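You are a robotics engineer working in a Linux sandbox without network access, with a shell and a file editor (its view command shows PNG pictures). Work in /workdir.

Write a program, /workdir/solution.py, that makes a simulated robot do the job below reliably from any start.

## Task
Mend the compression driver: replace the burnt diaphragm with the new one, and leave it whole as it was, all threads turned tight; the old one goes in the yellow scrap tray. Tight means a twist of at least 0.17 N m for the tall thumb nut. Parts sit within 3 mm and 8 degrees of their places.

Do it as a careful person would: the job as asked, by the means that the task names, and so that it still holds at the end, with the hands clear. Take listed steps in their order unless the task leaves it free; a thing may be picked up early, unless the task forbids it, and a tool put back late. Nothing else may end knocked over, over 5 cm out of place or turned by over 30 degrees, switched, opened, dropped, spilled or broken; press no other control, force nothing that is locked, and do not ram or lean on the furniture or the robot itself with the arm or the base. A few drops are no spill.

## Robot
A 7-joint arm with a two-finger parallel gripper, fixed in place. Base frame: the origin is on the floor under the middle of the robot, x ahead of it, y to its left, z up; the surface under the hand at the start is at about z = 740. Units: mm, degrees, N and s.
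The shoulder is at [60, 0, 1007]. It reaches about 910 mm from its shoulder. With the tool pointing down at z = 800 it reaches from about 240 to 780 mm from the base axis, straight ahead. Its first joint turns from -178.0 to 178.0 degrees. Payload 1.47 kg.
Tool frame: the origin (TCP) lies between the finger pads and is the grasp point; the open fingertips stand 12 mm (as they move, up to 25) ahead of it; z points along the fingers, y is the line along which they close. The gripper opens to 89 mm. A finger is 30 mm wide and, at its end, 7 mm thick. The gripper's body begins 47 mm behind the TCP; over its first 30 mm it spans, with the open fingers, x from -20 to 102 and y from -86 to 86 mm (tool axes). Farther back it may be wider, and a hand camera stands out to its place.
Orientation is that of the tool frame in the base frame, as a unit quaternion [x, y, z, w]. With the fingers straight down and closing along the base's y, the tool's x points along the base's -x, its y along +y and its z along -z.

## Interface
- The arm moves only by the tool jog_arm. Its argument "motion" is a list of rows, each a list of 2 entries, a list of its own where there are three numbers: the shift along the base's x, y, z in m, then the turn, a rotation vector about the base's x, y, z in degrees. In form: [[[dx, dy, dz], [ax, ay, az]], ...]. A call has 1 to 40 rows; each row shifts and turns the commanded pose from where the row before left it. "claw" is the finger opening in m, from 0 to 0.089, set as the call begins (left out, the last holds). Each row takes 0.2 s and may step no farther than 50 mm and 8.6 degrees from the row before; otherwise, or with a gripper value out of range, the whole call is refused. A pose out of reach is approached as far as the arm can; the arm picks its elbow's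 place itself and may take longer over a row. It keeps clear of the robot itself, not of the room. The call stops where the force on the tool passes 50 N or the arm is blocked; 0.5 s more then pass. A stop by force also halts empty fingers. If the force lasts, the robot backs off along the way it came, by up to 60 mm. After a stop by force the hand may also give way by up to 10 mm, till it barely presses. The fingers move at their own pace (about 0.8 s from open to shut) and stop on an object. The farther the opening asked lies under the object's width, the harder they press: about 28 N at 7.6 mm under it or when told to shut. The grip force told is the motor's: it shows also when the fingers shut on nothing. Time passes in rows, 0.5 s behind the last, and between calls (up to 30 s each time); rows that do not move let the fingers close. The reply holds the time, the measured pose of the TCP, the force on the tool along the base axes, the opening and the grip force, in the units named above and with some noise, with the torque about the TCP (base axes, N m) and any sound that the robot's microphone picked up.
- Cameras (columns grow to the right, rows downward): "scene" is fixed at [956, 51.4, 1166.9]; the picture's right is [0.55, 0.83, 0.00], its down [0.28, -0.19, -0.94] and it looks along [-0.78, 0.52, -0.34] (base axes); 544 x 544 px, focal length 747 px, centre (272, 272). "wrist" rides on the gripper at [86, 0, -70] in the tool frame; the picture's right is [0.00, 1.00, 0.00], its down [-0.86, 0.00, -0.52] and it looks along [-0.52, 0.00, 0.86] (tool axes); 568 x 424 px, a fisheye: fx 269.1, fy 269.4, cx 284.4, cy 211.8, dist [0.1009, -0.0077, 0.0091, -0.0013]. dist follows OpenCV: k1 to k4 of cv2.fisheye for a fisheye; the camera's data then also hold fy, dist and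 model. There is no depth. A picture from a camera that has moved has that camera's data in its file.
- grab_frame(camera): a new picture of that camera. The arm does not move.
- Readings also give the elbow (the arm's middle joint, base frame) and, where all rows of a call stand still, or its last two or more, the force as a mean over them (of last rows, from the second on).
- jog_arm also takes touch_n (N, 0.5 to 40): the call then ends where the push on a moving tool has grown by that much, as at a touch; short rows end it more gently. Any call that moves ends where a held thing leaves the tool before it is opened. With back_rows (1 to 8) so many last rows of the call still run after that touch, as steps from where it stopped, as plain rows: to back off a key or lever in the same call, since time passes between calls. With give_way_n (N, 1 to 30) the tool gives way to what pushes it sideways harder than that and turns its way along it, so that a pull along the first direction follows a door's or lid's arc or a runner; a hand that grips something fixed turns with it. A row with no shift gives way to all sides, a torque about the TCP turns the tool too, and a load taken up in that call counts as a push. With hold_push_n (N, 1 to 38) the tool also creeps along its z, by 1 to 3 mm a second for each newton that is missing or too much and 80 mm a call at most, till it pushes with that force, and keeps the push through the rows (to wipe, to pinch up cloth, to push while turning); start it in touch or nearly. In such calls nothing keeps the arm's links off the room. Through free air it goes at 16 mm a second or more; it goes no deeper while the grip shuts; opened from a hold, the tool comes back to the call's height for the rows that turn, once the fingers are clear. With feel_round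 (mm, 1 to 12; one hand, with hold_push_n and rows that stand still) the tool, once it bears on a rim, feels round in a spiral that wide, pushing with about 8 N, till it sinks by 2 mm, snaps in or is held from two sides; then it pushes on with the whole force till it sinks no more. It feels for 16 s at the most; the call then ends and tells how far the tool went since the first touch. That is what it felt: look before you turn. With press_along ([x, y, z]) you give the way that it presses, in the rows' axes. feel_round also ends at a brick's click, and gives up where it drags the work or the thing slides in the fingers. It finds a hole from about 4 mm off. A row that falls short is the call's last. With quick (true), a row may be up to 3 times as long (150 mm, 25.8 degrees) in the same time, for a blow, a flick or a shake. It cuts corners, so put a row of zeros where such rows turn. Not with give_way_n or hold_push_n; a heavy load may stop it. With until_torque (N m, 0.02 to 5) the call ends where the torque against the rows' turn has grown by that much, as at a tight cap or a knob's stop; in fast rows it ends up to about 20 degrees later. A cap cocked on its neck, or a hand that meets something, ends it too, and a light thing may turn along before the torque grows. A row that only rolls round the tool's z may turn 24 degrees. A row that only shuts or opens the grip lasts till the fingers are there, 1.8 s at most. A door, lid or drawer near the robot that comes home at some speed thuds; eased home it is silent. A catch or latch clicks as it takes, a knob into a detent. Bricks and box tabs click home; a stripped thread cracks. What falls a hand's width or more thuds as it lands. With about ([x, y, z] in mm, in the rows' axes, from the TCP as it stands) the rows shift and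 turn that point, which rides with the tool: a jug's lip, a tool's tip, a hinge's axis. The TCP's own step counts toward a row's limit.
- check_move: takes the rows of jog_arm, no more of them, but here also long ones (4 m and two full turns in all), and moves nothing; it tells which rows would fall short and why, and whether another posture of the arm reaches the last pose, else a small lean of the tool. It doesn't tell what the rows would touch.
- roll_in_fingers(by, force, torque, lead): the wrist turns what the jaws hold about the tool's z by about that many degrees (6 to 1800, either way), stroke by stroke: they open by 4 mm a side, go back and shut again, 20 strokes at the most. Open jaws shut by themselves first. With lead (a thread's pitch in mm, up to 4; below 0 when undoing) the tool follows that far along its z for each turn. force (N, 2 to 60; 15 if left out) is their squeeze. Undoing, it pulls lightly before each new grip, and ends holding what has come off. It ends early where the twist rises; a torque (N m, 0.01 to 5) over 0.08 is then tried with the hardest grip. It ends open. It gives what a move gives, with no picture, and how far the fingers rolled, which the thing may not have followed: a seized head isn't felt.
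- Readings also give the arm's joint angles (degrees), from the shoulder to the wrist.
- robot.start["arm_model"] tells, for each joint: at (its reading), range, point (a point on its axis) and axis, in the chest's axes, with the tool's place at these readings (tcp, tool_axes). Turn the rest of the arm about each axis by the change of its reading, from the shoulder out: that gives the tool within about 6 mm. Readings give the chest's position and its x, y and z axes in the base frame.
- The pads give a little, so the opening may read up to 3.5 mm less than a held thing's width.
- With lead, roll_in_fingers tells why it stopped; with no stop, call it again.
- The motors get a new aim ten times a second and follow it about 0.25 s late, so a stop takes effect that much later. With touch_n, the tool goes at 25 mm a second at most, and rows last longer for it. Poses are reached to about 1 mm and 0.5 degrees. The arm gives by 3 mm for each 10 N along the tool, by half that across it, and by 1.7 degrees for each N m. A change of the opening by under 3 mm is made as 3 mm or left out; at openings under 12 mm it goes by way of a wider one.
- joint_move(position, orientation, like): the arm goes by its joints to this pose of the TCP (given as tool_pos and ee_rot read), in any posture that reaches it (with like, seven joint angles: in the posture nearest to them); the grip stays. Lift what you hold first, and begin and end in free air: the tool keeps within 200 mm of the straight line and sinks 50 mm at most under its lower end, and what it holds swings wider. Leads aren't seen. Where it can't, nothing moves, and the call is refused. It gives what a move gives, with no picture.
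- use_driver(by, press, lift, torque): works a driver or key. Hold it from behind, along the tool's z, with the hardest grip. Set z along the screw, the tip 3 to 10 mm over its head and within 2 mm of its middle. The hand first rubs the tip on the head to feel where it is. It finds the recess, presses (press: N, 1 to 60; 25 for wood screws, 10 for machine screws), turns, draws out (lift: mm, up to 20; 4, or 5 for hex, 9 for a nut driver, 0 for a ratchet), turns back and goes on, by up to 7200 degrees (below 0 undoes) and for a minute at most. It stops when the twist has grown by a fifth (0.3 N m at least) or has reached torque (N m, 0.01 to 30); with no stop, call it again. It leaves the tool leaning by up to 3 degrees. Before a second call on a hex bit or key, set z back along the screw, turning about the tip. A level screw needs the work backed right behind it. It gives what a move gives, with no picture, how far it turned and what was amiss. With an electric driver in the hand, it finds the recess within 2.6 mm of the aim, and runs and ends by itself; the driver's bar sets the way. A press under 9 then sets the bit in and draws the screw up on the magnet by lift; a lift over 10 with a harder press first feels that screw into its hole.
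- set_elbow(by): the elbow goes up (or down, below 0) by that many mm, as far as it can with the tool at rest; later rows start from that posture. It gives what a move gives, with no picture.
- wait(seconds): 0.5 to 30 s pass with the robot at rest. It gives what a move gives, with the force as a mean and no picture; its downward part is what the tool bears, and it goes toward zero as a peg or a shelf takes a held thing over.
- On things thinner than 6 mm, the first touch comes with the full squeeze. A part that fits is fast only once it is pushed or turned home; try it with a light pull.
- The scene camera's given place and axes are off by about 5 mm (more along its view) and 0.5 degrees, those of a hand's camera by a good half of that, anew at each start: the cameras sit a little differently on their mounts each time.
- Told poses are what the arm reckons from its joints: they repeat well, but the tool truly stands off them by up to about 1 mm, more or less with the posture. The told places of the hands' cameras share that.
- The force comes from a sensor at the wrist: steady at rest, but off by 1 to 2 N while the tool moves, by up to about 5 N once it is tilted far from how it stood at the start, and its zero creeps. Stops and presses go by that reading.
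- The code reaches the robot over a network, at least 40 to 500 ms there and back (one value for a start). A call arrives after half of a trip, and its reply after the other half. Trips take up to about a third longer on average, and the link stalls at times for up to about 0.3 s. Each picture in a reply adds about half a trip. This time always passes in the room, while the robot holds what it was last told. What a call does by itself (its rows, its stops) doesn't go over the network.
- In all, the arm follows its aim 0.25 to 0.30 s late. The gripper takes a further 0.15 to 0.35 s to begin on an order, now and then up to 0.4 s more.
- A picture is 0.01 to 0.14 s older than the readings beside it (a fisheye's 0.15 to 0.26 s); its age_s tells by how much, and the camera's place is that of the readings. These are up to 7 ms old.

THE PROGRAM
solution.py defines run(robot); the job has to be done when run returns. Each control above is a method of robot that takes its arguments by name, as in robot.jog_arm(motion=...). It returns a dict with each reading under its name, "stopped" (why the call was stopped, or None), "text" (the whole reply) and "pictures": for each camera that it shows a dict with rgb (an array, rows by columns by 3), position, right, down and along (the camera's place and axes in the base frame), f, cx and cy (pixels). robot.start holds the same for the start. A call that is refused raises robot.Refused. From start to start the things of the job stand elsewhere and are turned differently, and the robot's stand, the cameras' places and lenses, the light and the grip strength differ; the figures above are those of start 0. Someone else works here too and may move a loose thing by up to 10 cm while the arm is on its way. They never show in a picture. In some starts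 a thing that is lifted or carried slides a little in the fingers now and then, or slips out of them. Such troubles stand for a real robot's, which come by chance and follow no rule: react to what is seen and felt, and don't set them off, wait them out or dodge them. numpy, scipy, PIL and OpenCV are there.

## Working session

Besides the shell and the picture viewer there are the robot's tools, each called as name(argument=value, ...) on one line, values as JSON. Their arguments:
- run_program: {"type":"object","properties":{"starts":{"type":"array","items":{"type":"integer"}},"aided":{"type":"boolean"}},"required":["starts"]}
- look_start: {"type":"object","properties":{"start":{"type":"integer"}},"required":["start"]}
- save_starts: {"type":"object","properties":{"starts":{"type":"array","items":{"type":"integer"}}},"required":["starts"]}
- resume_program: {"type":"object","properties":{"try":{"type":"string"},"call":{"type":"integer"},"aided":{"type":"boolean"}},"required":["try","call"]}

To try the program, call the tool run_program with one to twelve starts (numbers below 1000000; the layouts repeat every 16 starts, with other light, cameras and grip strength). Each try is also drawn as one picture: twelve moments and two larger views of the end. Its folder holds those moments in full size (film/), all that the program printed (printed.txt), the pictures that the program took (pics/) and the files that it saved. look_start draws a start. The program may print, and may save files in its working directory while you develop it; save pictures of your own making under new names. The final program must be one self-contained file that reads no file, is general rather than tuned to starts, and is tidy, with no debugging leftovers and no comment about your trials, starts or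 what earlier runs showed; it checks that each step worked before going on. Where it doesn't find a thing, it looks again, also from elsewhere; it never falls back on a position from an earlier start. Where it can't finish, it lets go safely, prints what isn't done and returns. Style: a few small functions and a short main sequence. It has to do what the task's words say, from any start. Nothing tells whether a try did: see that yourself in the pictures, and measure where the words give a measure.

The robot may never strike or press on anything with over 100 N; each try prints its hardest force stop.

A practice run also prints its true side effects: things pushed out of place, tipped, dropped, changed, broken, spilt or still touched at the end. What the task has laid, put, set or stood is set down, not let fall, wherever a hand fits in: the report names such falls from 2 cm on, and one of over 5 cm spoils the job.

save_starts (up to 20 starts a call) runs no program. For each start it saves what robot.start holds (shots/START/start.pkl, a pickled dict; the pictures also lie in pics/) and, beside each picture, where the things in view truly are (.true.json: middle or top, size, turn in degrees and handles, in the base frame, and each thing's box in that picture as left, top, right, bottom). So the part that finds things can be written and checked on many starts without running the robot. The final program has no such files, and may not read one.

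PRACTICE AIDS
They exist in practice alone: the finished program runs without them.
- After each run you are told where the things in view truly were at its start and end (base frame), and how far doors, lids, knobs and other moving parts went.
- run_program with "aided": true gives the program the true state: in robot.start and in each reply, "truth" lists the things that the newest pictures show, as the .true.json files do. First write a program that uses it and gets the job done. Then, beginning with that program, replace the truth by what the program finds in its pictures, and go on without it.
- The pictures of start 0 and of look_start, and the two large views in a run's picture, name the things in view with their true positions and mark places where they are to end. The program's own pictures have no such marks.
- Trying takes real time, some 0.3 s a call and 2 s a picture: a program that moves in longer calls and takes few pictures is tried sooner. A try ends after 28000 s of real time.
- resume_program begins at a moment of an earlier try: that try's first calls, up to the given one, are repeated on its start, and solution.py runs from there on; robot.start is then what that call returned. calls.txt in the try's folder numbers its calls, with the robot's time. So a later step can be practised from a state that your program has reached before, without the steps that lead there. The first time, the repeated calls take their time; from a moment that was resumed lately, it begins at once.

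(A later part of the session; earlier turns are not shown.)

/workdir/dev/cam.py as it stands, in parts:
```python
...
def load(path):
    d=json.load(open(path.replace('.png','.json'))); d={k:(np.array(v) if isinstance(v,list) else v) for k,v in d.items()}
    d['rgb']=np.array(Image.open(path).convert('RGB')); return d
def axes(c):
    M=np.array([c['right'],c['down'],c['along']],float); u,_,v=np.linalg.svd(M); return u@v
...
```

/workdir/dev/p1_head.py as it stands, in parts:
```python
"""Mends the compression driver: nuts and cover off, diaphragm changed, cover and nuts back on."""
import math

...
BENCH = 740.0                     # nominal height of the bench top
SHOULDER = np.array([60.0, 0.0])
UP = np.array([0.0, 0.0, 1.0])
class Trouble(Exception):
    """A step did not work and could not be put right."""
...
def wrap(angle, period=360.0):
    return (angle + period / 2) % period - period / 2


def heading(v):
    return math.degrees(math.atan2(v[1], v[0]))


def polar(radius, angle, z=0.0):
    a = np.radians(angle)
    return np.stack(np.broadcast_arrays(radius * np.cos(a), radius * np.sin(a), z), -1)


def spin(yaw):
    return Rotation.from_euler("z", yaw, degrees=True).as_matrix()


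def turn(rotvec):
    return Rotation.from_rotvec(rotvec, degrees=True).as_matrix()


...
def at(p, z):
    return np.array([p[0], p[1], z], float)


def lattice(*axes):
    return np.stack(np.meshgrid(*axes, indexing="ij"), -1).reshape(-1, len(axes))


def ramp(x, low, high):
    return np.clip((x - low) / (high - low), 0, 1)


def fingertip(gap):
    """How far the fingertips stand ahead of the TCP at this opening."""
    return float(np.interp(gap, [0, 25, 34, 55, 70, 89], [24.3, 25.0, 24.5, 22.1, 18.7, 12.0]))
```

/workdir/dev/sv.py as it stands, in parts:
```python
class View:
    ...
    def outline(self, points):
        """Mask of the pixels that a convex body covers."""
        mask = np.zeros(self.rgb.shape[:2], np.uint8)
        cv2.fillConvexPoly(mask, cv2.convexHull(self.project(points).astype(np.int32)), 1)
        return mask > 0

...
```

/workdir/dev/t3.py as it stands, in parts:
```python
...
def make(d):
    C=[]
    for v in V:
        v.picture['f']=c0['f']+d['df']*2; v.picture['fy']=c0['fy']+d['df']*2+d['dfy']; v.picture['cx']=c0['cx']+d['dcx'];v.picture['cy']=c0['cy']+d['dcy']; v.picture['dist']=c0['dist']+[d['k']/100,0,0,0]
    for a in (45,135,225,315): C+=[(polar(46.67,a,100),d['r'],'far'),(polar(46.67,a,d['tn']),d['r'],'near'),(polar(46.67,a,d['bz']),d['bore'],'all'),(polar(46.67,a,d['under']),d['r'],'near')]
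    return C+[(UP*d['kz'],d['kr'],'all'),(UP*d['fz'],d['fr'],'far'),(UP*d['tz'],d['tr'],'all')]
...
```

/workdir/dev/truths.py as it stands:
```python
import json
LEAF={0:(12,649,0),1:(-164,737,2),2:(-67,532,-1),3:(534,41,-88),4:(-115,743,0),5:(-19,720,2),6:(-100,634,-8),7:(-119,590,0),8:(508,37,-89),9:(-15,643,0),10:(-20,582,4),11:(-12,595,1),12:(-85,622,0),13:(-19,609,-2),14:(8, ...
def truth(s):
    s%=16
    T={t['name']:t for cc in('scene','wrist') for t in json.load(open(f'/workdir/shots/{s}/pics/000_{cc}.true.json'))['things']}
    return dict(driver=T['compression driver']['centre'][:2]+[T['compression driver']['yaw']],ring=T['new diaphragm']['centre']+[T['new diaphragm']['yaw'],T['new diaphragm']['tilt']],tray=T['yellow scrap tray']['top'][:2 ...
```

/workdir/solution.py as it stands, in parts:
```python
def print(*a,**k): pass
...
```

View /workdir/pics/a.png

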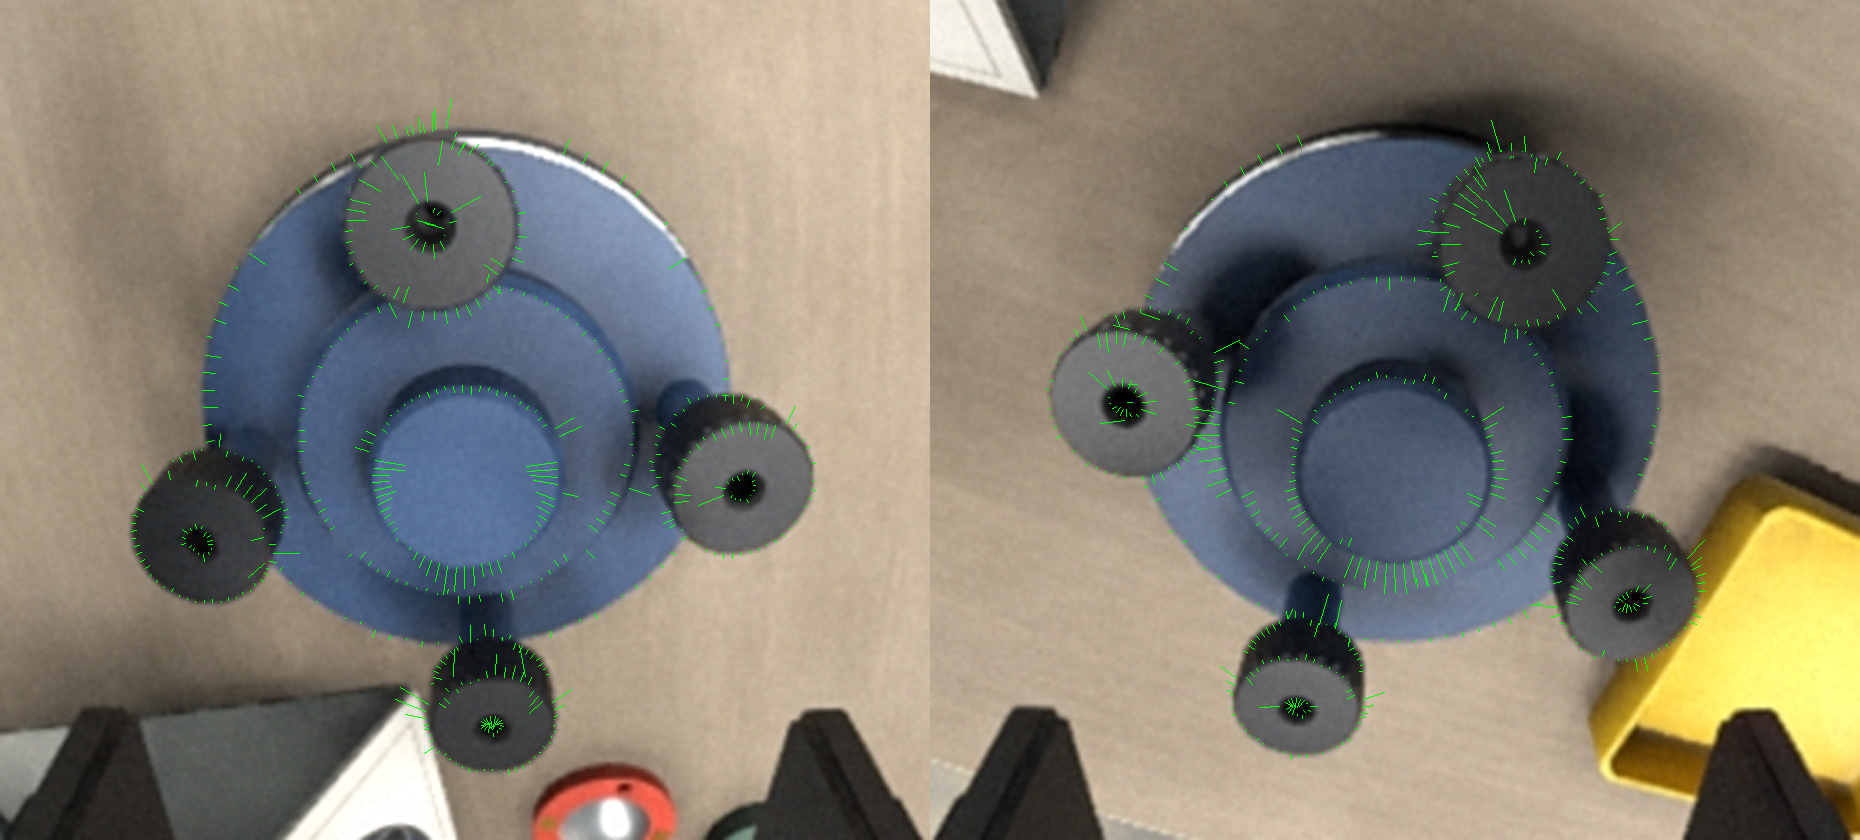

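```bash
cd /workdir; mkdir -p src; cp dev/p1_head.py src/1_head.py
cat >> src/1_head.py <<'EOF'

def frame(pose):
    """Axes of a pose: x, y, z, lean about x and y, heading."""
    return turn([pose[3], pose[4], 0]) @ spin(pose[5])


def tool_frame(pose):
    return frame(pose) @ np.diag([1.0, -1.0, -1.0])


def upright(p, z, yaw):
    return np.array([p[0], p[1], z, 0, 0, yaw], float)


def placed(pose, points):
    return pose[:3] + points @ frame(pose).T


def bearing(p):
    return heading(np.asarray(p)[:2] - SHOULDER)

EOF
python3 - <<'EOF'
import re
s=open('/workdir/src/1_head.py').read()
s=re.sub(r'def down\(yaw\):.*?\n\n\n','',s,flags=re.S)
open('/workdir/src/1_head.py','w').write(s)
EOF
cat > src/2_view.py <<'EOF'

# ---------------------------------------------------------------- pictures

def pick(image, pixels):
    """The image's values at any array of pixel positions; zero outside."""
    flat = pixels.reshape(-1, 2).astype(np.float32)
    flat = np.pad(flat, ((0, 256 - len(flat) % 256), (0, 0))).reshape(-1, 256, 2)
    values = cv2.remap(image, flat, None, cv2.INTER_LINEAR).reshape(-1, *image.shape[2:])
    return values[:pixels[..., 0].size].reshape(pixels.shape[:-1] + image.shape[2:])


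class View:
    """A wrist picture with its camera model and colour maps."""

    def __init__(self, picture, tool_pos, tool_axes, gap, mount):
        self.picture, self.tool_pos, self.tool_axes = picture, tool_pos, tool_axes
        self.told_axes = Rotation.from_matrix(np.array([picture[k] for k in ("right", "down", "along")]).T).as_matrix()
        self.rgb = picture["rgb"].astype(np.float32)
        log = np.log(cv2.GaussianBlur(self.rgb, (0, 0), 0.7) + 8)
        self.tint = np.dstack([log[..., 0] - log[..., 1], log[..., 2] - log[..., 1], log[..., 1]])
        self.mount(mount)
        self.free = np.ones(self.rgb.shape[:2], np.float32)
        self.free[int(0.8 * len(self.free)):] = 0
        for side in (-1, 1):
            pad = lattice([-16.5, 16.5], [gap / 2 - 1, gap / 2 + 10], [fingertip(gap) + 1.5, -20])
            link = lattice([-20, 20], [gap / 2 + 2, gap / 2 + 22], [fingertip(gap) - 28, -47])
            for part in (pad, link):
                self.hide(tool_pos + part * [1, side, 1] @ tool_axes.T)

    def mount(self, error):
        """Applies the camera's mounting error: a shift and a turn in tool axes."""
        self.origin = self.picture["position"] + self.tool_axes @ error[:3]
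        self.axes = turn(self.tool_axes @ error[3:]) @ self.told_axes

    def project(self, points):
        q, c = (points - self.origin) @ self.axes, self.picture
        side = np.hypot(q[..., 0], q[..., 1]) + 1e-9
        angle = np.minimum(np.arctan2(side, q[..., 2]), 1.5)
        scale = angle * np.polyval([*c["dist"][::-1], 1], angle ** 2) / side
        return np.stack([c["cx"] + c["f"] * scale * q[..., 0], c["cy"] + c["fy"] * scale * q[..., 1]], -1) - 0.5

    def read(self, image, points):
        return pick(image, self.project(points))

    def hide(self, points):
        """Leaves out the pixels that a convex body covers."""
        cv2.fillConvexPoly(self.free, cv2.convexHull(self.project(points).astype(np.int32)), 0)

    def warm_pixels(self):
        """Tints of the pixels most likely to show the bench's wood."""
        pixels = self.tint[self.free > 0]
        pixels = pixels[pixels[:, 2] > np.median(pixels[:, 2]) - 0.5]
        warmth = pixels[:, 0] - pixels[:, 1]
        low, high = np.percentile(warmth, [60, 88])
        return pixels[(warmth > low) & (warmth < high)]

    def paint(self, wood):
        """Makes a soft map of each thing's colour, judged against the tint of the bench."""
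        u, v, light = np.moveaxis(self.tint - wood, 2, 0)
        like_wood = (np.hypot(u, v) < 0.06) & (self.free > 0)
        light = light - np.median(light[like_wood] if like_wood.any() else light)
        maps = {
            "blue": ramp(v - u, 0.28, 0.42) * ramp(v, 0.12, 0.22) * ramp(light, 0.3, 0.1),
            "green": ramp(-u, 0.12, 0.2) * ramp(v + 0.5 * u, 0.06, -0.02),
            "red": ramp(u, 0.08, 0.2) * ramp(v + 0.5 * u, -0.02, 0.08),
            "yellow": ramp(-v, 0.18, 0.32) * ramp(light, -0.3, 0.0) * ramp(u + 0.4 * v, 0.08, 0.0),
            "white": ramp(light, 0.1, 0.28) * ramp(np.hypot(u + 0.09, v - 0.11), 0.16, 0.09),
            "wood": ramp(np.hypot(u, v), 0.11, 0.06) * ramp(light, -0.9, -0.6),
            "black": ramp(light, -0.15, -0.5) * ramp(np.hypot(u + 0.11, v - 0.16), 0.17, 0.1),
        }
        self.maps = {name: image.astype(np.float32) for name, image in maps.items()}


# ---------------------------------------------------------------- rough search

def disc(inner, outer):
    return lambda x, y: (np.hypot(x, y) >= inner) & (np.hypot(x, y) <= outer)


def slab(length, width):
    return lambda x, y: (abs(x) <= length / 2) & (abs(y) <= width / 2)


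# colour, height over the bench, where the colour is, its blurred border, its surroundings, turns to try
LOOKS = {
    "driver": ("blue", 66, disc(0, 50), disc(0, 66), disc(0, 85), [0]),
    "cover": ("blue", 16, disc(0, 50), disc(0, 66), disc(0, 85), [0]),
    "diaphragm": ("red", 10, disc(19, 26), disc(13, 33), disc(0, 42), [0]),
    "plate": ("green", 8, slab(97, 97), slab(104, 104), slab(125, 125), range(0, 90, 5)),
    "tray": ("yellow", 26, slab(124, 104), slab(140, 120), slab(165, 145), range(0, 180, 6)),
}


def mosaic(views, colour, near, z, span, cell):
    """A colour's map on a level plane: the plane's points, the map, and where nothing saw it."""
    steps = np.arange(-span, span + 0.1, cell)
    ground = lattice(near[0] + steps, near[1] + steps, [z]).reshape(len(steps), -1, 3)
    total, weight = 0, 1e-9
    for view in views:
        pixels = view.project(ground)
        sharpness = (300 / np.linalg.norm(ground - view.origin, axis=-1)) ** 4 * pick(view.free, pixels)
        total, weight = total + sharpness * pick(view.maps[colour], pixels), weight + sharpness
    return ground, (total / weight).astype(np.float32), (weight < 0.01).astype(np.float32)


def spot(name, views, near, level, span):
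    """The rough pose of a thing within span of a point, or None."""
    colour, height, inside, border, around, yaws = LOOKS[name]
    cell = float(np.clip(span / 100, 1, 4))
    ground, seen, unseen = mosaic(views, colour, near, level + height, span + 110, cell)
    steps = cell * np.arange(-int(110 / cell), int(110 / cell) + 1)
    best, pose = 0.45, None
    for yaw in yaws:
        x, y, _ = np.moveaxis((lattice(steps, steps, [0]) @ spin(yaw)).reshape(len(steps), -1, 3), 2, 0)
        full, empty = inside(x, y), around(x, y) & ~border(x, y)
        match = cv2.filter2D(seen, -1, full / full.sum() - 1.5 * empty / empty.sum())
        match -= cv2.filter2D(unseen, -1, 0.5 * empty / empty.sum())
        match[abs(ground[..., :2] - near[:2]).max(2) > span] = 0
        if match.max() > best:
            best, pose = match.max(), upright(ground.reshape(-1, 3)[match.argmax()], level, yaw)
    return pose


def sheet(across, up):
    """Points of the leaflet's leaning sheet, from the middle of its foot line."""
    return np.stack(np.broadcast_arrays(across, up * 0.5, up * 0.866), -1)


def find_leaflet(views, near):
    """The pose of the leaflet's foot line, from where its white margins lie, or None."""
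    across, up = np.linspace(-195, 195, 14), np.linspace(15, 290, 9)
    whites = [cv2.morphologyEx(cv2.blur(v.maps["white"] * v.free, (3, 3)), cv2.MORPH_CLOSE, np.ones((5, 5))) for v in views]

    def whiteness(poses, inset):
        q = np.vstack([sheet(across, inset), sheet(across, 305 - inset), sheet(210 - inset, up), sheet(inset - 210, up)])
        points = (upright([0, 0], BENCH, 0)[:3] + poses[:, None] * [1, 1, 0] + q[:, 2:] * UP
                  + polar(q[:, 0], poses[:, 2:]) + polar(q[:, 1], poses[:, 2:] + 90))
        return sum(view.read(white, points).mean(1) for view, white in zip(views, whites))

    def contrast(poses, width):
        return whiteness(poses, width) - whiteness(poses, -width)

    steps = np.arange(-400, 401, 25.0)
    poses = lattice(near[0] + steps, near[1] + steps, np.arange(-60, 61, 10.0))
    poses[:, 2] += np.degrees(np.arctan2(poses[:, 1], poses[:, 0] - SHOULDER[0])) - 90
    rough = np.concatenate([contrast(part, 18) for part in np.array_split(poses, 8)])
    fits = []
    for pose in poses[np.argsort(-rough)[:4]]:
        for width in (12, 4):
            simplex = pose + np.vstack([np.zeros(3), np.diag([width, width, width / 3])])
            fit = minimize(lambda x: -contrast(x[None], width)[0], pose, method="Nelder-Mead",
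                           options={"initial_simplex": simplex, "xatol": 0.5, "fatol": 0.005})
            pose = fit.x
        fits.append((-fit.fun, upright(pose, BENCH, pose[2])))
    score, pose = max(fits, key=lambda fit: fit[0])
    return pose if score > 0.3 else None


# ---------------------------------------------------------------- exact poses from edges

NEAR, FAR, WHOLE = 1, -1, 0       # which half of an outline shows from a given eye


def rim(middle, radius, half=WHOLE):
    """Rows of point, outward direction and half along a level circle."""
    outward = polar(1, np.linspace(0, 360, int(np.clip(4 * radius, 16, 90)), endpoint=False))
    return np.c_[middle + radius * outward, outward, np.full(len(outward), half)]


def square(size, z, half):
    side = lattice([size / 2], np.linspace(-0.42, 0.42, 20) * size, [z])
    return np.vstack([np.c_[side @ spin(a).T, np.tile(polar(1, a), (20, 1)), np.full(20, half)] for a in range(0, 360, 90)])


def nut_edges(top):
    return np.vstack([rim(top, 12.45, FAR), rim(top - 12.3 * UP, 12.45, NEAR), rim(top, 2.5)])


def match_edges(view, model, pose, reach):
    """For each model point in sight, the nearest strong edge across the outline."""
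    eye = (view.origin - pose[:3]) @ frame(pose)
    model = model[np.sum(model[:, 3:6] * (eye - model[:, :3]), 1) * model[:, 6] >= 0]
    pixels = view.project(placed(pose, model[:, :3]))
    along = view.project(placed(pose, model[:, :3] + 0.1 * np.cross(UP, model[:, 3:6]))) - pixels
    along /= np.linalg.norm(along, axis=1, keepdims=True)
    normals, steps = along[:, ::-1] * [1, -1], np.arange(-reach - 1, reach + 1.01, 0.5)
    lines = pixels[:, None] + steps[:, None] * normals[:, None]
    profile = np.sqrt(sum(pick(view.rgb, lines + s * along[:, None]) for s in (-0.8, 0, 0.8)) / 3 + 4)
    slope = np.linalg.norm(profile[:, 2:] - profile[:, :-2], axis=2)
    peak = (slope[:, 1:-1] >= slope[:, 2:]) & (slope[:, 1:-1] >= slope[:, :-2])
    best = (slope[:, 1:-1] * peak * np.exp(-0.5 * (steps[2:-2] / reach) ** 2)).argmax(1)
    before, top, after = (slope[np.arange(len(best)), best + k] for k in range(3))
    shift = steps[best + 2] + 0.25 * (after - before) / np.maximum(2 * top - before - after, 1e-6) * peak.any(1)
    shown = pick(view.free, lines).min(1) > 0.9
    return [part[shown] for part in (model[:, :3], normals, pixels + shift[:, None] * normals, ramp(top, 0.25, 1) * peak.any(1))]


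def fit_part(views, model, pose, spread, mount=None, reaches=(8, 5, 3, 2)):
    """Fits a part's pose, and the camera's mounting error if given, to its edges; also tells the share that fits."""
    start = np.r_[pose, [] if mount is None else mount]
    spread = np.r_[spread, [] if mount is None else [3, 3, 0.01, 0.3, 0.3, 0.3]]

    def misses(x):
        for view in views if mount is not None else ():
            view.mount(x[6:])
        return np.concatenate([np.sum((view.project(placed(x, points)) - targets) * normals, 1)
                               for view, (points, normals, targets, _) in zip(views, matches)])

    def cost(x):
        miss = misses(x)
        return np.r_[np.sqrt(weights) * miss / (1 + (5 * miss / reach) ** 2) ** 0.4, (x - start) / spread]

    x = start
    for reach in reaches:
        matches = [match_edges(view, model, x[:6], reach) for view in views]
        weights = np.concatenate([match[3] for match in matches])
        x = least_squares(cost, x, x_scale=np.minimum(spread, 1), method="lm", max_nfev=150).x
    return x, float(np.sum((abs(misses(x)) < 0.8) & (weights > 0.2)) / max(len(weights), 20))

EOF
cat > src/3_arm.py <<'EOF'

# ---------------------------------------------------------------- the arm

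STILL = [[0, 0, 0], [0, 0, 0]]


class Arm:
    """Moves the tool between poses and keeps the pose it was last told."""

    def __init__(self, robot):
        self.robot, self.aim = robot, np.zeros(6)
        self.note(robot.start)
        self.aim[5] = bearing(self.pos) - robot.start["joint angles"][6]
        self.aim = self.pose()

    def note(self, reply):
        self.reply, self.stopped = reply, reply["stopped"]
        self.pos, self.gap = np.array(reply["tool_pos"], float), reply["finger_gap"]
        self.axes = Rotation.from_quat(reply["ee_rot"]).as_matrix()
        self.force = np.array(reply.get("mean force", reply["ft_force"]), float)
        self.twist = reply["moment"][2]

    def pose(self):
        """The measured pose, its heading counted on from the aim's."""
        back = -self.axes[:, 2]
        lean = np.cross(UP, back) * math.degrees(math.acos(min(back[2], 1))) / max(np.hypot(*back[:2]), 1e-9)
        yaw = heading(turn(-lean) @ self.axes[:, 0])
        return np.r_[self.pos, lean[:2], self.aim[5] + wrap(yaw - self.aim[5])]

    def go(self, *stations, step=35.0, roll=24.0, grip=None, rest=0, **options):
        """Moves through the stations, after setting the grip; tells whether it got to the end."""
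        poses = [self.aim] * (4 if grip is not None else 1)
        for station in stations:
            change = station - poses[-1]
            swing = abs(change[5]) / roll if not change[:5].any() else np.linalg.norm(change[3:]) / 7.5
            count = math.ceil(max(np.linalg.norm(change[:3]) / step, swing))
            poses += list(np.linspace(poses[-1], station, count + 1)[1:])
        poses += poses[-1:] * max(rest, 2 - len(poses))
        if grip is not None:
            options["claw"] = min(grip, 89) / 1000
        for first in range(0, len(poses) - 1, 40):
            part = poses[first:first + 41]
            rows = [[((b - a)[:3] / 1000).tolist(), Rotation.from_matrix(frame(b) @ frame(a).T).as_rotvec(degrees=True).round(5).tolist()]
                    for a, b in zip(part, part[1:])]
            self.note(self.robot.jog_arm(motion=rows, **options))
            self.aim = part[-1].copy()
            if self.stopped:
                self.resume(part)
                return False
        return True

    def resume(self, poses):
        """Takes up the aim where a call was stopped on its way through the poses."""
        row = re.search(r"row (\d+)", self.stopped)
        self.aim = poses[min(int(row[1]), len(poses) - 1) if row else -1].copy()
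        moved = np.ptp(poses, axis=0) > 1e-6
        self.aim[moved] = self.pose()[moved]

    def shift(self, by, **options):
        return self.go(self.aim + np.r_[by, np.zeros(6 - len(by))], **options)

    def set_grip(self, gap):
        self.go(grip=gap, rest=2)

    def settle(self, target):
        """Brings the measured position onto the target's, in free air."""
        self.go(target, rest=2)
        for _ in range(3):
            if np.linalg.norm((target[:3] - self.pos) * [1, 1, 0.5]) > 0.3:
                self.shift(target[:3] - self.pos, rest=2)
        self.aim[:3] = target[:3]

    def touch_down(self, lowest, push=3.0):
        """Goes down slowly until the tool bears on something; tells whether it does."""
        return not self.shift((lowest - self.aim[2]) * UP, step=2.0, touch_n=push)

    def photograph(self, mount):
        self.go(rest=2)
        picture = self.robot.grab_frame(camera="wrist")["pictures"]["wrist"]
        return View(picture, self.pos, self.axes, self.gap, mount)

EOF
sed -i 's/^import math$/import math\nimport re/' src/1_head.py
cat > src/4_room.py <<'EOF'

# ---------------------------------------------------------------- the room

STUDS = polar(46.65, [45, 135, 225, 315])        # in the driver's frame
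PINS = polar(28 * math.sqrt(2), [45, 135, 225, 315])
PLATE_TOP, FLANGE_TOP, KNOB_TOP, NUT_TOP = 8.0, 58.0, 87.4, 100.0
MARGIN = 10.0                                    # kept between the hand and the leaflet or wall

CLOSED_DRIVER = np.vstack([nut_edges(stud + NUT_TOP * UP) for stud in STUDS]
                          + [rim(57.6 * UP, 57.2, FAR), rim(73.1 * UP, 33)])
PLATE = np.vstack([square(100, PLATE_TOP, FAR), square(100, 0, NEAR)]
                  + [rim(screw, 3.7) for screw in lattice([-43, 43], [-43, 43], [PLATE_TOP])])


def hand_points(gap):
    """Points on the outside of the hand, with z up from the TCP."""
    boxes = [([-16, 16], gap / 2 + 7, [-fingertip(gap), -10]), ([-17, 17], gap / 2 + 14, [-8, 15]),
             ([-12, 12], gap / 2 + 22, [20]), ([-10, 10], 53 + 0.4 * gap, [45, 65]), ([-28, 28], 52, [47]),
             ([-38, 38], 54, [110, 170]), ([-58], 16, [82, 127]), ([75, 108], 16, [66, 100]), ([-45, 45], 45, [230, 290])]
    return np.vstack([lattice(np.linspace(min(x), max(x), 3), np.linspace(-y, y, 7), z) for x, y, z in boxes])


class Room:
    """What is known of the bench, and moves that keep clear of the leaflet and the wall."""

    def __init__(self, arm):
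        self.arm, self.mount, self.level = arm, np.zeros(6), BENCH
        self.wood, self.leaflet, self.wall, self.places = None, None, None, {}

    def look(self):
        view = self.arm.photograph(self.mount)
        if self.wood is not None:
            self.prepare(view)
        return view

    def prepare(self, view):
        view.paint(self.wood)
        if self.leaflet is not None:
            view.hide(placed(self.leaflet, sheet(*lattice(np.linspace(-214, 214, 9), np.linspace(0, 310, 7)).T)))

    def clearance(self, poses, gap, load=0.0):
        """The least distance of the hand, with a load of this radius, from the leaflet and the wall."""
        points = np.vstack([hand_points(gap), polar(load, np.arange(0, 360, 20), -40)])
        points = np.array([placed(pose, points) for pose in poses])
        least = np.full(len(poses), 500.0)
        if self.leaflet is not None:
            x, y, z = np.moveaxis((points - self.leaflet[:3]) @ frame(self.leaflet), 2, 0)
            outside = np.stack([abs(x) - 210, np.max([0.5 * z - 0.866 * y, z - 265, y - 193], 0)])
            least = (np.linalg.norm(np.maximum(outside, 0), axis=0) + np.minimum(outside.max(0), 0)).min(1)
        if self.wall is not None:
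            least = np.minimum(least, (self.wall[1] - points @ self.wall[0]).min(1))
        return least

    def headings(self, p, z, gap, load=0.0):
        """The tool headings that the wrist allows over a point, and the clearance of each."""
        yaws = bearing(p) + np.arange(-160, 161, 4.0)
        return yaws, self.clearance([upright(p, z, yaw) for yaw in yaws], gap, load)

    def travel(self, goal, height, load=0.0, grip=None):
        """Goes up to the height, over to the goal and down to it, round the leaflet if need be."""
        arm = self.arm
        gap = max(arm.gap, grip or 0)
        ends = [np.r_[pose[:2], max(height, pose[2]), pose[3:]] for pose in (arm.aim, goal)]
        routes = [ends]
        for back in (40, 80, 130, 180):
            away = np.r_[polar(back, self.leaflet[5] - 90 if self.leaflet is not None else bearing(goal) + 180), 0, 0, 0]
            routes += [[ends[0], (ends[0] + ends[1]) / 2 + away, ends[1]], [ends[0], ends[0] + away, ends[1] + away, ends[1]]]
        routes.append([np.r_[pose[:2], self.level + 340, pose[3:]] for pose in ends])

        def room_along(route):
            poses = np.vstack([np.linspace(a, b, 24) for a, b in zip(route, route[1:])])
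            reach = np.linalg.norm(poses[:, :2] - SHOULDER, axis=1)
            return min(self.clearance(poses, gap, load).min(), reach.min() - min(reach[0], reach[-1], 260) + 40)

        wanted = min(25, self.clearance(ends, gap, load).min() - 3)
        route = next((route for route in routes if room_along(route) >= wanted), routes[-1])
        if not arm.go(*route, goal, grip=grip):
            return False
        return True

    def view_of(self, p, yaw, rise=50.0, ahead=25.0):
        """The tool pose from which the camera sees a point well."""
        return upright(p - polar(ahead, yaw), p[2] + rise, yaw)

    def look_round(self, p, plan, gap=70):
        """Pictures of a point from headings spread as widely as the room allows."""
        views = []
        for k, (rise, ahead) in enumerate(plan):
            yaws = bearing(p) + np.arange(-150, 151, 10.0)
            for extra in (0, 25, 50, 100, 200, 300):
                poses = np.array([self.view_of(p, yaw, rise + extra, ahead) for yaw in yaws])
                poses = poses[self.clearance(poses, gap) > 1.5 * MARGIN]
                if len(poses):
                    break
            if not views:
                flip = abs(poses[0, 5] - self.arm.aim[5]) > abs(poses[-1, 5] - self.arm.aim[5])
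            share = np.linspace(0.1, 0.9, len(plan))[::-1 if flip else 1][k]
            self.travel(poses[round(share * (len(poses) - 1))], self.level + 145, grip=gap if abs(self.arm.gap - gap) > 3 else None)
            views.append(self.look())
        return views


def survey(room):
    """Looks over the bench from above until the driver, plate, diaphragm and tray are all seen."""
    arm, scene = room.arm, room.arm.robot.start["pictures"]["scene"]
    middle = scene["position"] + scene["along"] * (BENCH + 50 - scene["position"][2]) / scene["along"][2]
    radius, views = np.clip(np.linalg.norm(middle[:2] - SHOULDER) - 40, 360, 520), []
    arm.go(np.r_[arm.aim[:2], BENCH + 330, 0, 0, arm.aim[5]], grip=89)
    for offset in (0, 30, -30, 65, -65):
        goal = bearing(middle) + offset
        near = at(SHOULDER + polar(radius, goal)[:2], BENCH)
        side = math.copysign(110, arm.aim[5] - bearing(arm.aim))
        arc = np.linspace([np.linalg.norm(arm.aim[:2] - SHOULDER), bearing(arm.aim), arm.aim[5]], [radius, goal, goal + side], 5)
        arm.go(*[upright(SHOULDER + polar(r, a)[:2], BENCH + 330, yaw) for r, a, yaw in arc[1:]], step=45)
        for yaw in (goal + side, goal, goal - side):
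            arm.go(upright(near, BENCH + 330, yaw))
            views.append(room.look())
        if room.wood is None:
            room.wood = np.median(np.vstack([view.warm_pixels() for view in views]), 0)
        for view in views:
            view.paint(room.wood)
        room.leaflet = find_leaflet(views[-3:], near) if room.leaflet is None else room.leaflet
        for view in views:
            room.prepare(view)
        for name in ("driver", "plate", "diaphragm", "tray"):
            if room.places.get(name) is None:
                room.places[name] = spot(name, views, near, BENCH, 500)
        if room.leaflet is not None and all(pose is not None for pose in room.places.values()):
            break
    missing = [name for name, pose in room.places.items() if pose is None]
    if missing:
        raise Trouble("did not find the " + " or the ".join(missing))
    room.overview = views
    room.wall = find_wall(room)


def find_wall(room):
    """The direction and distance of the bench's back edge, behind which the wall stands."""
    middle = np.mean([pose[:3] for pose in room.places.values()], 0)
    ground, wood, _ = mosaic(room.overview, "wood", middle, BENCH, 450, 5)
    bench = ground[cv2.erode((wood > 0.5).astype(np.uint8), np.ones((3, 3))) > 0]
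    back = room.leaflet[5] + 90 if room.leaflet is not None else bearing(middle)
    normal = polar(1, back + wrap(room.places["plate"][5] - back, 90))
    behind_things = max(pose[:3] @ normal for pose in room.places.values()) + 60
    return normal, max(np.percentile(bench @ normal, 99.5) + 10, behind_things)


def calibrate(room):
    """Finds the closed driver exactly, and with it how the camera really sits on the hand."""
    arm, driver = room.arm, room.places["driver"]
    views = room.look_round(driver[:3] + NUT_TOP * UP, [(45, 20), (55, 80), (100, 5), (45, 20)])
    driver = spot("driver", views, driver, room.level, 100)
    if driver is None:
        raise Trouble("lost sight of the driver")
    tops = [placed(upright(driver, room.level + NUT_TOP, yaw), STUDS[:, None] + polar(8, np.arange(0, 360, 45))) for yaw in range(0, 90, 3)]
    driver[5] = 3 * np.argmax([sum(view.read(view.maps["black"], top).sum() for view in views) for top in tops])
    fit, share = fit_part(views, CLOSED_DRIVER, driver, [10, 10, 10, 0.01, 0.01, 5], room.mount, (12, 8, 5, 3, 2))
    LOG("calib", driver, fit, share)
    if share < 0.45:
        raise Trouble("could not make out the driver's nuts")
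    driver, room.mount = fit[:6], fit[6:]
    yaws, clear = room.headings(driver, driver[2] + KNOB_TOP + 25, 0)
    yaw = yaws[np.argmax(np.minimum(clear, 30) - abs(yaws - arm.aim[5]) / 50 - abs(wrap(yaws - driver[5], 90)) / 5)]
    room.travel(upright(driver, driver[2] + NUT_TOP + 40, yaw), room.level + 145, grip=0)
    arm.shift(-18 * UP)
    if not arm.touch_down(driver[2] + KNOB_TOP + 12):
        raise Trouble("did not feel the driver where it was seen")
    room.level = arm.pos[2] - fingertip(0) - KNOB_TOP
    room.mount[2] += driver[2] - room.level
    room.places["driver"] = upright(driver, room.level, driver[5])
    LOG("level", room.level, room.mount)
    arm.shift(35 * UP)

EOF
cat > dev/wrap.py <<'EOF'

# ---- development wrapper
import pickle, time, traceback
np.set_printoptions(precision=2, suppress=True, linewidth=220)
_log = open("log.txt", "w")
def LOG(*a):
    print("##", *[np.round(x, 2) if isinstance(x, (float, np.ndarray)) else x for x in a], file=_log, flush=True)
class Spy:
    def __init__(self, robot):
        self.robot, self.start, self.Refused, self.n, self.last = robot, robot.start, robot.Refused, 0, robot.start
    def __getattr__(self, name):
        def call(**kw):
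            r = getattr(self.robot, name)(**kw); self.n += 1
            if name == "grab_frame":
                pickle.dump((r, {k: v for k, v in self.last.items() if k != "pictures"}), open("v%03d.pkl" % self.n, "wb"))
                print(self.n, "picture", [(t["name"][:7], t["centre"], t.get("yaw"), t.get("tilt")) for t in r.get("truth", []) if "centre" in t and t["name"][:4] in ("comp","new ","driv","tall","burn")] or "", file=_log, flush=True)
            elif "tool_pos" in r:
                self.last = r
                R = Rotation.from_quat(r["ee_rot"]).as_matrix()
                m = np.array(kw["motion"]).sum(0) if "motion" in kw else np.zeros((2, 3))
                extra = [l for l in r["text"].split("\n") if l.split(":")[0] not in ("time_s","tool_pos","ee_rot","ft_force","mean force","moment","finger_gap","finger_force","joint angles","elbow","chest position","chest axes") and not l.startswith(("joints allow","stopped"))]
                print(self.n, r["time_s"], name[:4], np.round(m[0]*1000,1).tolist(), round(m[1][2]), {k: v for k, v in kw.items() if k != "motion"} or "", "->", r["tool_pos"], "%.1f" % heading(R[:, 0]), "F", r.get("mean force", r["ft_force"]), "M", r["moment"], "g", r["finger_gap"], r["finger_force"], "j", r["joint angles"][2], r["joint angles"][6], (r["stopped"] or "")[:70], extra or "", file=_log, flush=True)
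            return r
        return call
_run = run
def run(robot):
    try:
        _run(Spy(robot))
    except Exception:
        traceback.print_exc(file=_log); _log.flush(); raise
EOF
cat > dev/e7.py <<'EOF'
def run(robot):
    arm=Arm(robot); room=Room(arm)
    survey(room); LOG(room.places, room.leaflet, room.wall)
    calibrate(room)
    pl=room.places["plate"]
    V=room.look_round(pl[:3]+8*UP,[(60,30),(70,50),(60,30)])
    pl=spot("plate",V,pl,room.level,30); LOG("plate",pl,*fit_part(V,PLATE,pl,[5,5,2,.01,.01,5]))
    d=room.places["diaphragm"]
    V=room.look_round(d[:3]+10*UP,[(40,25),(45,60),(40,25)])
    LOG("dia",spot("diaphragm",V,d,room.level,30))
    pickle.dump((room.mount,room.level,room.places,room.leaflet,room.wall,room.wood),open("room.pkl","wb"))
    arm.shift(100*UP)
EOF
cat src/[1-4]*.py dev/e7.py dev/wrap.py > solution.py
cat > dev/lib.py <<'EOF'
import sys,glob,time,pickle
sys.path.insert(0,'/workdir/dev')
for f in sorted(glob.glob('/workdir/src/*.py')): exec(open(f).read())
from truths import *
np.set_printoptions(precision=2,suppress=True,linewidth=220)
def LOG(*a): print('##',*a)
def pk(f,mount=np.zeros(6),wood=None):
    r,st=pickle.load(open(f,'rb')); v=View(r['pictures']['wrist'],np.array(st['tool_pos']),Rotation.from_quat(st['ee_rot']).as_matrix(),st['finger_gap'],mount)
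    if wood is not None: v.paint(wood)
    return v
def crop(v,model,pose,sc=3,half=100,dots=True,gamma=.75):
    eye=(v.origin-pose[:3])@frame(pose); m=model[np.sum(model[:,3:6]*(eye-model[:,:3]),1)*model[:,6]>=0]
    uv=v.project(placed(pose,m[:,:3])); c=(uv.min(0)+uv.max(0))/2
    M=np.array([[sc,0,sc*(half-c[0])],[0,sc,sc*(half-c[1])]]); im=cv2.warpAffine((255*(v.rgb/255)**gamma).astype(np.uint8),M,(int(2*half*sc),int(2*half*sc)),flags=cv2.INTER_CUBIC)
    if dots:
        for q in uv@M[:,:2].T+M[:,2]: cv2.circle(im,(int(q[0]*16),int(q[1]*16)),10,(0,255,0),-1,shift=4)
    return im
def sheet_of(ims,cols,out='/workdir/pics/a.png'):
    ims=list(ims)
    while len(ims)%cols: ims.append(0*ims[0])
    cv2.imwrite(out,np.vstack([np.hstack(ims[i:i+cols]) for i in range(0,len(ims),cols)])[...,::-1])
def fit_dims(sets,make,dims,spread,reaches=(5,3,2,2),dspread=2.):
    """sets: list of (views,pose); make(dims)->model with a fixed number of rows"""
    names=list(dims); n=len(names); x0=np.r_[[dims[k] for k in names],np.concatenate([p for _,p in sets])]; sp=np.r_[[dspread]*n,np.tile(spread,len(sets))]; x=x0.copy()
    for reach in reaches:
        mod=make(dict(zip(names,x))); M=[]
        for i,(V,_) in enumerate(sets):
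            for v in V:
                P,N,T,W=match_edges(v,mod,x[n+6*i:][:6],reach); idx=np.linalg.norm(P[:,None]-mod[None,:,:3],axis=2).argmin(1); M.append((i,v,idx,N,T,W))
        w=np.concatenate([m[5] for m in M])
        def miss(x):
            mod=make(dict(zip(names,x)))
            return np.concatenate([np.sum((v.project(placed(x[n+6*i:][:6],mod[idx,:3]))-T)*N,1) for i,v,idx,N,T,W in M])
        def cost(x):
            m=miss(x); return np.r_[np.sqrt(w)*m/(1+(m*5/reach)**2)**.4,(x-x0)/sp]
        x=least_squares(cost,x,method='lm',x_scale=np.minimum(sp,1),max_nfev=12*len(x)).x
    d=dict(zip(names,np.round(x[:n],2).tolist())); print(d,'mad %.2f'%np.median(abs(miss(x))))
    return d,x[n:].reshape(-1,6)
def rimn(middle,radius,half=0,n=32):
    o=polar(1,np.linspace(0,360,n,endpoint=False)); return np.c_[middle+radius*o,o,np.full(n,half)]
EOF
python3 -c "exec(open('/workdir/dev/lib.py').read())"
```

```text
(no output)
```

run_program(starts=[32,35,36,44])

```text
start 32: the program ran to its end; ended at 88 s after 46 calls; force stops 0; side effects: none; picture: runs/010_start32/film.png
truly, at the start (base frame, mm): compression driver middle [332.0, 519.0, 773.0], turned -48.0 degrees; new diaphragm middle [144.0, 495.0, 748.0], turned 69.0 degrees; driver cover middle [332.0, 519.0, 809.0], turned -48.0 degrees; tall thumb nut middle [285.0, 521.0, 819.0], turned -48.0 degrees; tall thumb nut middle [329.0, 472.0, 819.0], turned -48.0 degrees; tall thumb nut middle [378.0, 516.0, 819.0], turned -48.0 degrees; tall thumb nut middle [334.0, 566.0, 819.0], turned -48.0 degrees; yellow scrap tray top [505.0, 472.0, 744.0], turned 0.0 degrees; leaflet middle [12.0, 649.0, 873.0], turned 0.0 degrees
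truly, at the end (base frame, mm): compression driver middle [332.0, 519.0, 773.0], turned -48.0 degrees; new diaphragm middle [236.0, 464.0, 748.0], turned 69.0 degrees; driver cover middle [332.0, 519.0, 809.0], turned -48.0 degrees; tall thumb nut middle [285.0, 521.0, 819.0], turned -48.0 degrees; tall thumb nut middle [329.0, 472.0, 819.0], turned -48.0 degrees; tall thumb nut middle [378.0, 516.0, 819.0], turned -48.0 degrees; tall thumb nut middle [334.0, 566.0, 819.0], turned -48.0 degrees; yellow scrap tray top [505.0, 472.0, 744.0], turned 0.0 degrees; leaflet middle [12.0, 649.0, 873.0], turned 0.0 degrees; scrap tray middle [505.0, 472.0, 754.0], turned 0.0 degrees

start 35: the program ran to its end; ended at 145 s after 66 calls; force stops 5, the hardest at 62 N; side effects: none; picture: runs/010_start35/film.png
truly, at the start (base frame, mm): compression driver middle [315.0, -311.0, 773.0], turned -82.0 degrees; new diaphragm middle [381.0, 13.0, 754.0], turned -179.0 degrees; driver cover middle [315.0, -311.0, 809.0], turned -82.0 degrees; tall thumb nut middle [278.0, -283.0, 819.0], turned -82.0 degrees; tall thumb nut middle [288.0, -348.0, 819.0], turned -82.0 degrees; tall thumb nut middle [353.0, -339.0, 819.0], turned -82.0 degrees; tall thumb nut middle [343.0, -273.0, 819.0], turned -82.0 degrees; yellow scrap tray top [511.0, -261.0, 744.0], turned 176.0 degrees
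truly, at the end (base frame, mm): compression driver middle [315.0, -311.0, 773.0], turned -82.0 degrees; new diaphragm middle [381.0, 13.0, 754.0], turned -179.0 degrees; driver cover middle [315.0, -311.0, 809.0], turned -82.0 degrees; tall thumb nut middle [278.0, -283.0, 819.0], turned -82.0 degrees; tall thumb nut middle [288.0, -348.0, 819.0], turned -82.0 degrees; tall thumb nut middle [353.0, -339.0, 819.0], turned -82.0 degrees; tall thumb nut middle [343.0, -273.0, 819.0], turned -82.0 degrees; yellow scrap tray top [511.0, -261.0, 744.0], turned 176.0 degrees; leaflet middle [534.0, 41.0, 873.0], turned -88.0 degrees; scrap tray middle [511.0, -261.0, 754.0], turned 176.0 degrees
truly, parts that move: way bar (green end pushed in: it drives in; red: o slides from -5 (shut) to 5 (open) mm: 5 at the start, 5 to 5 on the way, 5 at the end; electric cross screwdriver shaft turns from 0 (shut) to 360 (open) degrees: -0 at the start, -0 to -0 on the way, -0 at the end

start 36: the program ran to its end; ended at 89 s after 46 calls; force stops 0; side effects: none; picture: runs/010_start36/film.png
truly, at the start (base frame, mm): compression driver middle [187.0, 662.0, 773.0], turned -7.0 degrees; new diaphragm middle [-13.0, 496.0, 754.0], turned 107.0 degrees; driver cover middle [187.0, 662.0, 809.0], turned -7.0 degrees; tall thumb nut middle [151.0, 634.0, 819.0], turned -7.0 degrees; tall thumb nut middle [216.0, 626.0, 819.0], turned -7.0 degrees; tall thumb nut middle [224.0, 691.0, 819.0], turned -7.0 degrees; tall thumb nut middle [159.0, 699.0, 819.0], turned -7.0 degrees; yellow scrap tray top [405.0, 572.0, 744.0], turned 0.0 degrees; leaflet middle [-115.0, 743.0, 873.0], turned 0.0 degrees
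truly, at the end (base frame, mm): compression driver middle [187.0, 662.0, 773.0], turned -7.0 degrees; new diaphragm middle [-13.0, 496.0, 754.0], turned 107.0 degrees; driver cover middle [187.0, 662.0, 809.0], turned -7.0 degrees; tall thumb nut middle [151.0, 634.0, 819.0], turned -7.0 degrees; tall thumb nut middle [216.0, 626.0, 819.0], turned -7.0 degrees; tall thumb nut middle [224.0, 691.0, 819.0], turned -7.0 degrees; tall thumb nut middle [159.0, 699.0, 819.0], turned -7.0 degrees; yellow scrap tray top [405.0, 572.0, 744.0], turned 0.0 degrees; leaflet middle [-115.0, 743.0, 873.0], turned 0.0 degrees; scrap tray middle [405.0, 572.0, 754.0], turned 0.0 degrees

start 44: the program ran to its end; ended at 98 s after 46 calls; force stops 0; side effects: none; picture: runs/010_start44/film.png
truly, at the start (base frame, mm): compression driver middle [233.0, 604.0, 773.0], turned 18.0 degrees; new diaphragm middle [124.0, 466.0, 748.0], turned 180.0 degrees; driver cover middle [233.0, 604.0, 809.0], turned 18.0 degrees; tall thumb nut middle [212.0, 563.0, 819.0], turned 18.0 degrees; tall thumb nut middle [275.0, 583.0, 819.0], turned 18.0 degrees; tall thumb nut middle [255.0, 646.0, 819.0], turned 18.0 degrees; tall thumb nut middle [192.0, 626.0, 819.0], turned 18.0 degrees; yellow scrap tray top [405.0, 472.0, 744.0], turned 0.0 degrees; scrap tray middle [405.0, 472.0, 754.0], turned 0.0 degrees
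truly, at the end (base frame, mm): compression driver middle [233.0, 604.0, 773.0], turned 18.0 degrees; new diaphragm middle [124.0, 466.0, 748.0], turned 180.0 degrees; driver cover middle [233.0, 604.0, 809.0], turned 18.0 degrees; tall thumb nut middle [212.0, 563.0, 819.0], turned 18.0 degrees; tall thumb nut middle [275.0, 583.0, 819.0], turned 18.0 degrees; tall thumb nut middle [255.0, 646.0, 819.0], turned 18.0 degrees; tall thumb nut middle [192.0, 626.0, 819.0], turned 18.0 degrees; yellow scrap tray top [405.0, 472.0, 744.0], turned 0.0 degrees; leaflet middle [-85.0, 622.0, 873.0], turned 0.0 degrees; scrap tray middle [405.0, 472.0, 754.0], turned 0.0 degrees
```

```bash
cd /workdir; for d in runs/010*; do echo $d; grep -E "^##|Error|stopped" $d/log.txt | cut -c1-420; done
```

```text
runs/010_start32
## {'driver': array([326.14, 518.97, 740.  ,   0.  ,   0.  ,   0.  ]), 'plate': array([-25.86, 430.97, 740.  ,   0.  ,   0.  ,   0.  ]), 'diaphragm': array([142.14, 494.97, 740.  ,   0.  ,   0.  ,   0.  ]), 'tray': array([510.14, 470.97, 740.  ,   0.  ,   0.  ,   0.  ])} [ 14.77 553.   740.     0.     0.     0.56] (array([0., 1., 0.]), np.float64(748.9658080586137))
## calib [332.14 520.97 740.     0.     0.    45.  ] [331.43 519.11 741.24  -0.     0.    41.86  -0.59   1.3    0.     0.1    0.3    0.07] 0.79
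26 46.7 jog_ [0.0, 0.0, -22.6] 0 {'touch_n': 3.0} -> [331.4, 518.9, 851.9] -137.5 F [-0.1, 0.2, 0.3] M [-0.05, 0.01, 0.02] g 0.0 21.8 j 21.1 -151.8 stopped in row 8: the force on the tool changed by as much as was aske 
## level 740.2 [-0.59  1.3   1.04  0.1   0.3   0.07]
## plate [-24.86 431.97 740.2    0.     0.     0.  ] [-24.96 432.33 740.61   0.    -0.    -0.16] 0.86
## dia None
runs/010_start35
2 6.1 jog_ [389.9, 420.8, 0.0] 77  -> [565.9, 25.0, 1070.8] -107.5 F [-0.1, 0.0, 0.1] M [0.01, 0.0, 0.0] g 88.9 0.1 j 35.3 113.2 stopped in row 16: the force on the tool passed its limit at 50 N (the ['stops so far: 1, the hardest at 50 N']
3 7.8 jog_ [10.6, 35.4, 0.0] 4  -> [570.8, 39.2, 1073.3] -108.4 F [-5.4, 0.9, 1.8] M [-0.09, -0.51, -0.04] g 88.9 0.2 j 35.2 114.4 stopped in row 2: the force on the tool passed its limit at 50 N (the  ['stops so far: 2, the hardest at 50 N']
6 12.0 jog_ [5.7, 21.2, 0.0] 115  -> [570.2, 32.4, 1074.4] -90.7 F [-0.7, 0.6, 0.3] M [-0.05, -0.09, -0.01] g 88.9 0.1 j 34.7 93.7 stopped in row 5: the force on the tool passed its limit at 50 N (the  ['stops so far: 3, the hardest at 50 N']
9 17.3 jog_ [6.3, 28.0, 0.0] 207  -> [563.0, 19.4, 1065.4] -36.4 F [-1.6, -0.7, -2.8] M [0.1, -0.13, 0.02] g 88.9 0.1 j 33.5 33.2 stopped in row 10: the force on the tool passed its limit at 62 N (the ['stops so far: 4, the hardest at 62 N']
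22 49.3 jog_ [60.4, -516.5, 0.0] -60  -> [568.4, 61.3, 1072.8] 121.1 F [-6.2, -1.1, 2.2] M [0.19, -0.53, 0.16] g 88.9 0.0 j 71.8 -96.4 stopped in row 11: the force on the tool passed its limit at 50 N (the ['stops so far: 5, the hardest at 62 N']
## {'driver': array([ 323.5 , -299.89,  740.  ,    0.  ,    0.  ,    0.  ]), 'plate': array([330.48,  74.44, 740.  ,   0.  ,   0.  ,   0.  ]), 'diaphragm': array([378.48,  14.44, 740.  ,   0.  ,   0.  ,   0.  ]), 'tray': array([ 511.5 , -263.89,  740.  ,    0.  ,    0.  ,  174.  ])} [434.58  37.56 740.     0.     0.   -87.53] (array([1., 0., 0.]), np.float64(645.9884949064113))
## calib [ 315.5  -311.89  740.      0.      0.     12.  ] [ 314.99 -310.67  741.59   -0.      0.      8.17   -0.41   -0.03    0.      0.15   -0.04    0.2 ] 0.8
46 98.0 jog_ [0.0, 0.0, -22.6] 0 {'touch_n': 3.0} -> [316.3, -311.0, 852.5] 96.3 F [0.1, 0.3, 0.2] M [0.01, 0.05, 0.0] g 0.0 22.2 j -6.4 -138.2 stopped in row 8: the force on the tool changed by as much as was aske ['stops so far: 5, the hardest at 62 N']
## level 740.8 [-0.41 -0.03  0.79  0.15 -0.04  0.2 ]
## plate [331.48  76.44 740.8    0.     0.     0.  ] [331.96  75.15 741.32  -0.    -0.    -0.03] 0.71
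## dia [380.48  14.44 740.8    0.     0.     0.  ]
runs/010_start36
## {'driver': array([181.49, 657.27, 740.  ,   0.  ,   0.  ,   0.  ]), 'plate': array([-122.51,  533.27,  740.  ,    0.  ,    0.  ,    0.  ]), 'diaphragm': array([-14.51, 497.27, 740.  ,   0.  ,   0.  ,   0.  ]), 'tray': array([397.49, 573.27, 740.  ,   0.  ,   0.  ,   0.  ])} [-115.58  647.35  740.      0.      0.      0.07] (array([0., 1., 0.]), np.float64(840.273102235649))
## calib [186.49 660.27 740.     0.     0.    84.  ] [186.88 661.68 737.26   0.     0.    83.11   0.59   0.04  -0.    -0.11  -0.31   0.01] 0.73
26 46.3 jog_ [0.0, 0.0, -22.6] 0 {'touch_n': 3.0} -> [185.2, 662.2, 851.5] 175.3 F [0.1, -0.3, 0.4] M [0.0, 0.01, -0.01] g 0.0 22.4 j 14.7 -90.4 stopped in row 7: the force on the tool changed by as much as was aske 
## level 739.8 [ 0.59  0.04 -2.54 -0.11 -0.31  0.01]
## plate [-124.51  531.27  739.8     0.      0.      0.  ] [-124.77  531.58  740.4     0.     -0.     -0.03] 0.8
## dia [-11.51 497.27 739.8    0.     0.     0.  ]
runs/010_start44
## {'driver': array([229.35, 604.2 , 740.  ,   0.  ,   0.  ,   0.  ]), 'plate': array([-122.65,  428.2 ,  740.  ,    0.  ,    0.  ,    5.  ]), 'diaphragm': array([125.35, 464.2 , 740.  ,   0.  ,   0.  ,   0.  ]), 'tray': array([405.35, 472.2 , 740.  ,   0.  ,   0.  ,   0.  ])} [-86.31 522.38 740.     0.     0.     1.  ] (array([-0.09,  1.  ,  0.  ]), np.float64(720.5389202360627))
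## calib [234.35 606.2  740.     0.     0.    15.  ] [232.8  604.68 739.36  -0.     0.    17.87   2.     0.98   0.     0.09  -0.12   0.35] 0.76
26 50.4 jog_ [0.0, 0.0, -22.6] 0 {'touch_n': 3.0} -> [232.1, 604.0, 851.9] -161.8 F [0.2, 0.1, 0.4] M [-0.05, 0.02, 0.0] g 0.0 22.1 j 51.7 -102.4 stopped in row 8: the force on the tool changed by as much as was aske 
## level 740.2 [ 2.    0.98 -0.84  0.09 -0.12  0.35]
## plate [-125.65  432.2   740.2     0.      0.      0.  ] [-125.25  432.02  740.67    0.     -0.      0.1 ] 0.78
## dia [125.35 466.2  740.2    0.     0.     0.  ]
```

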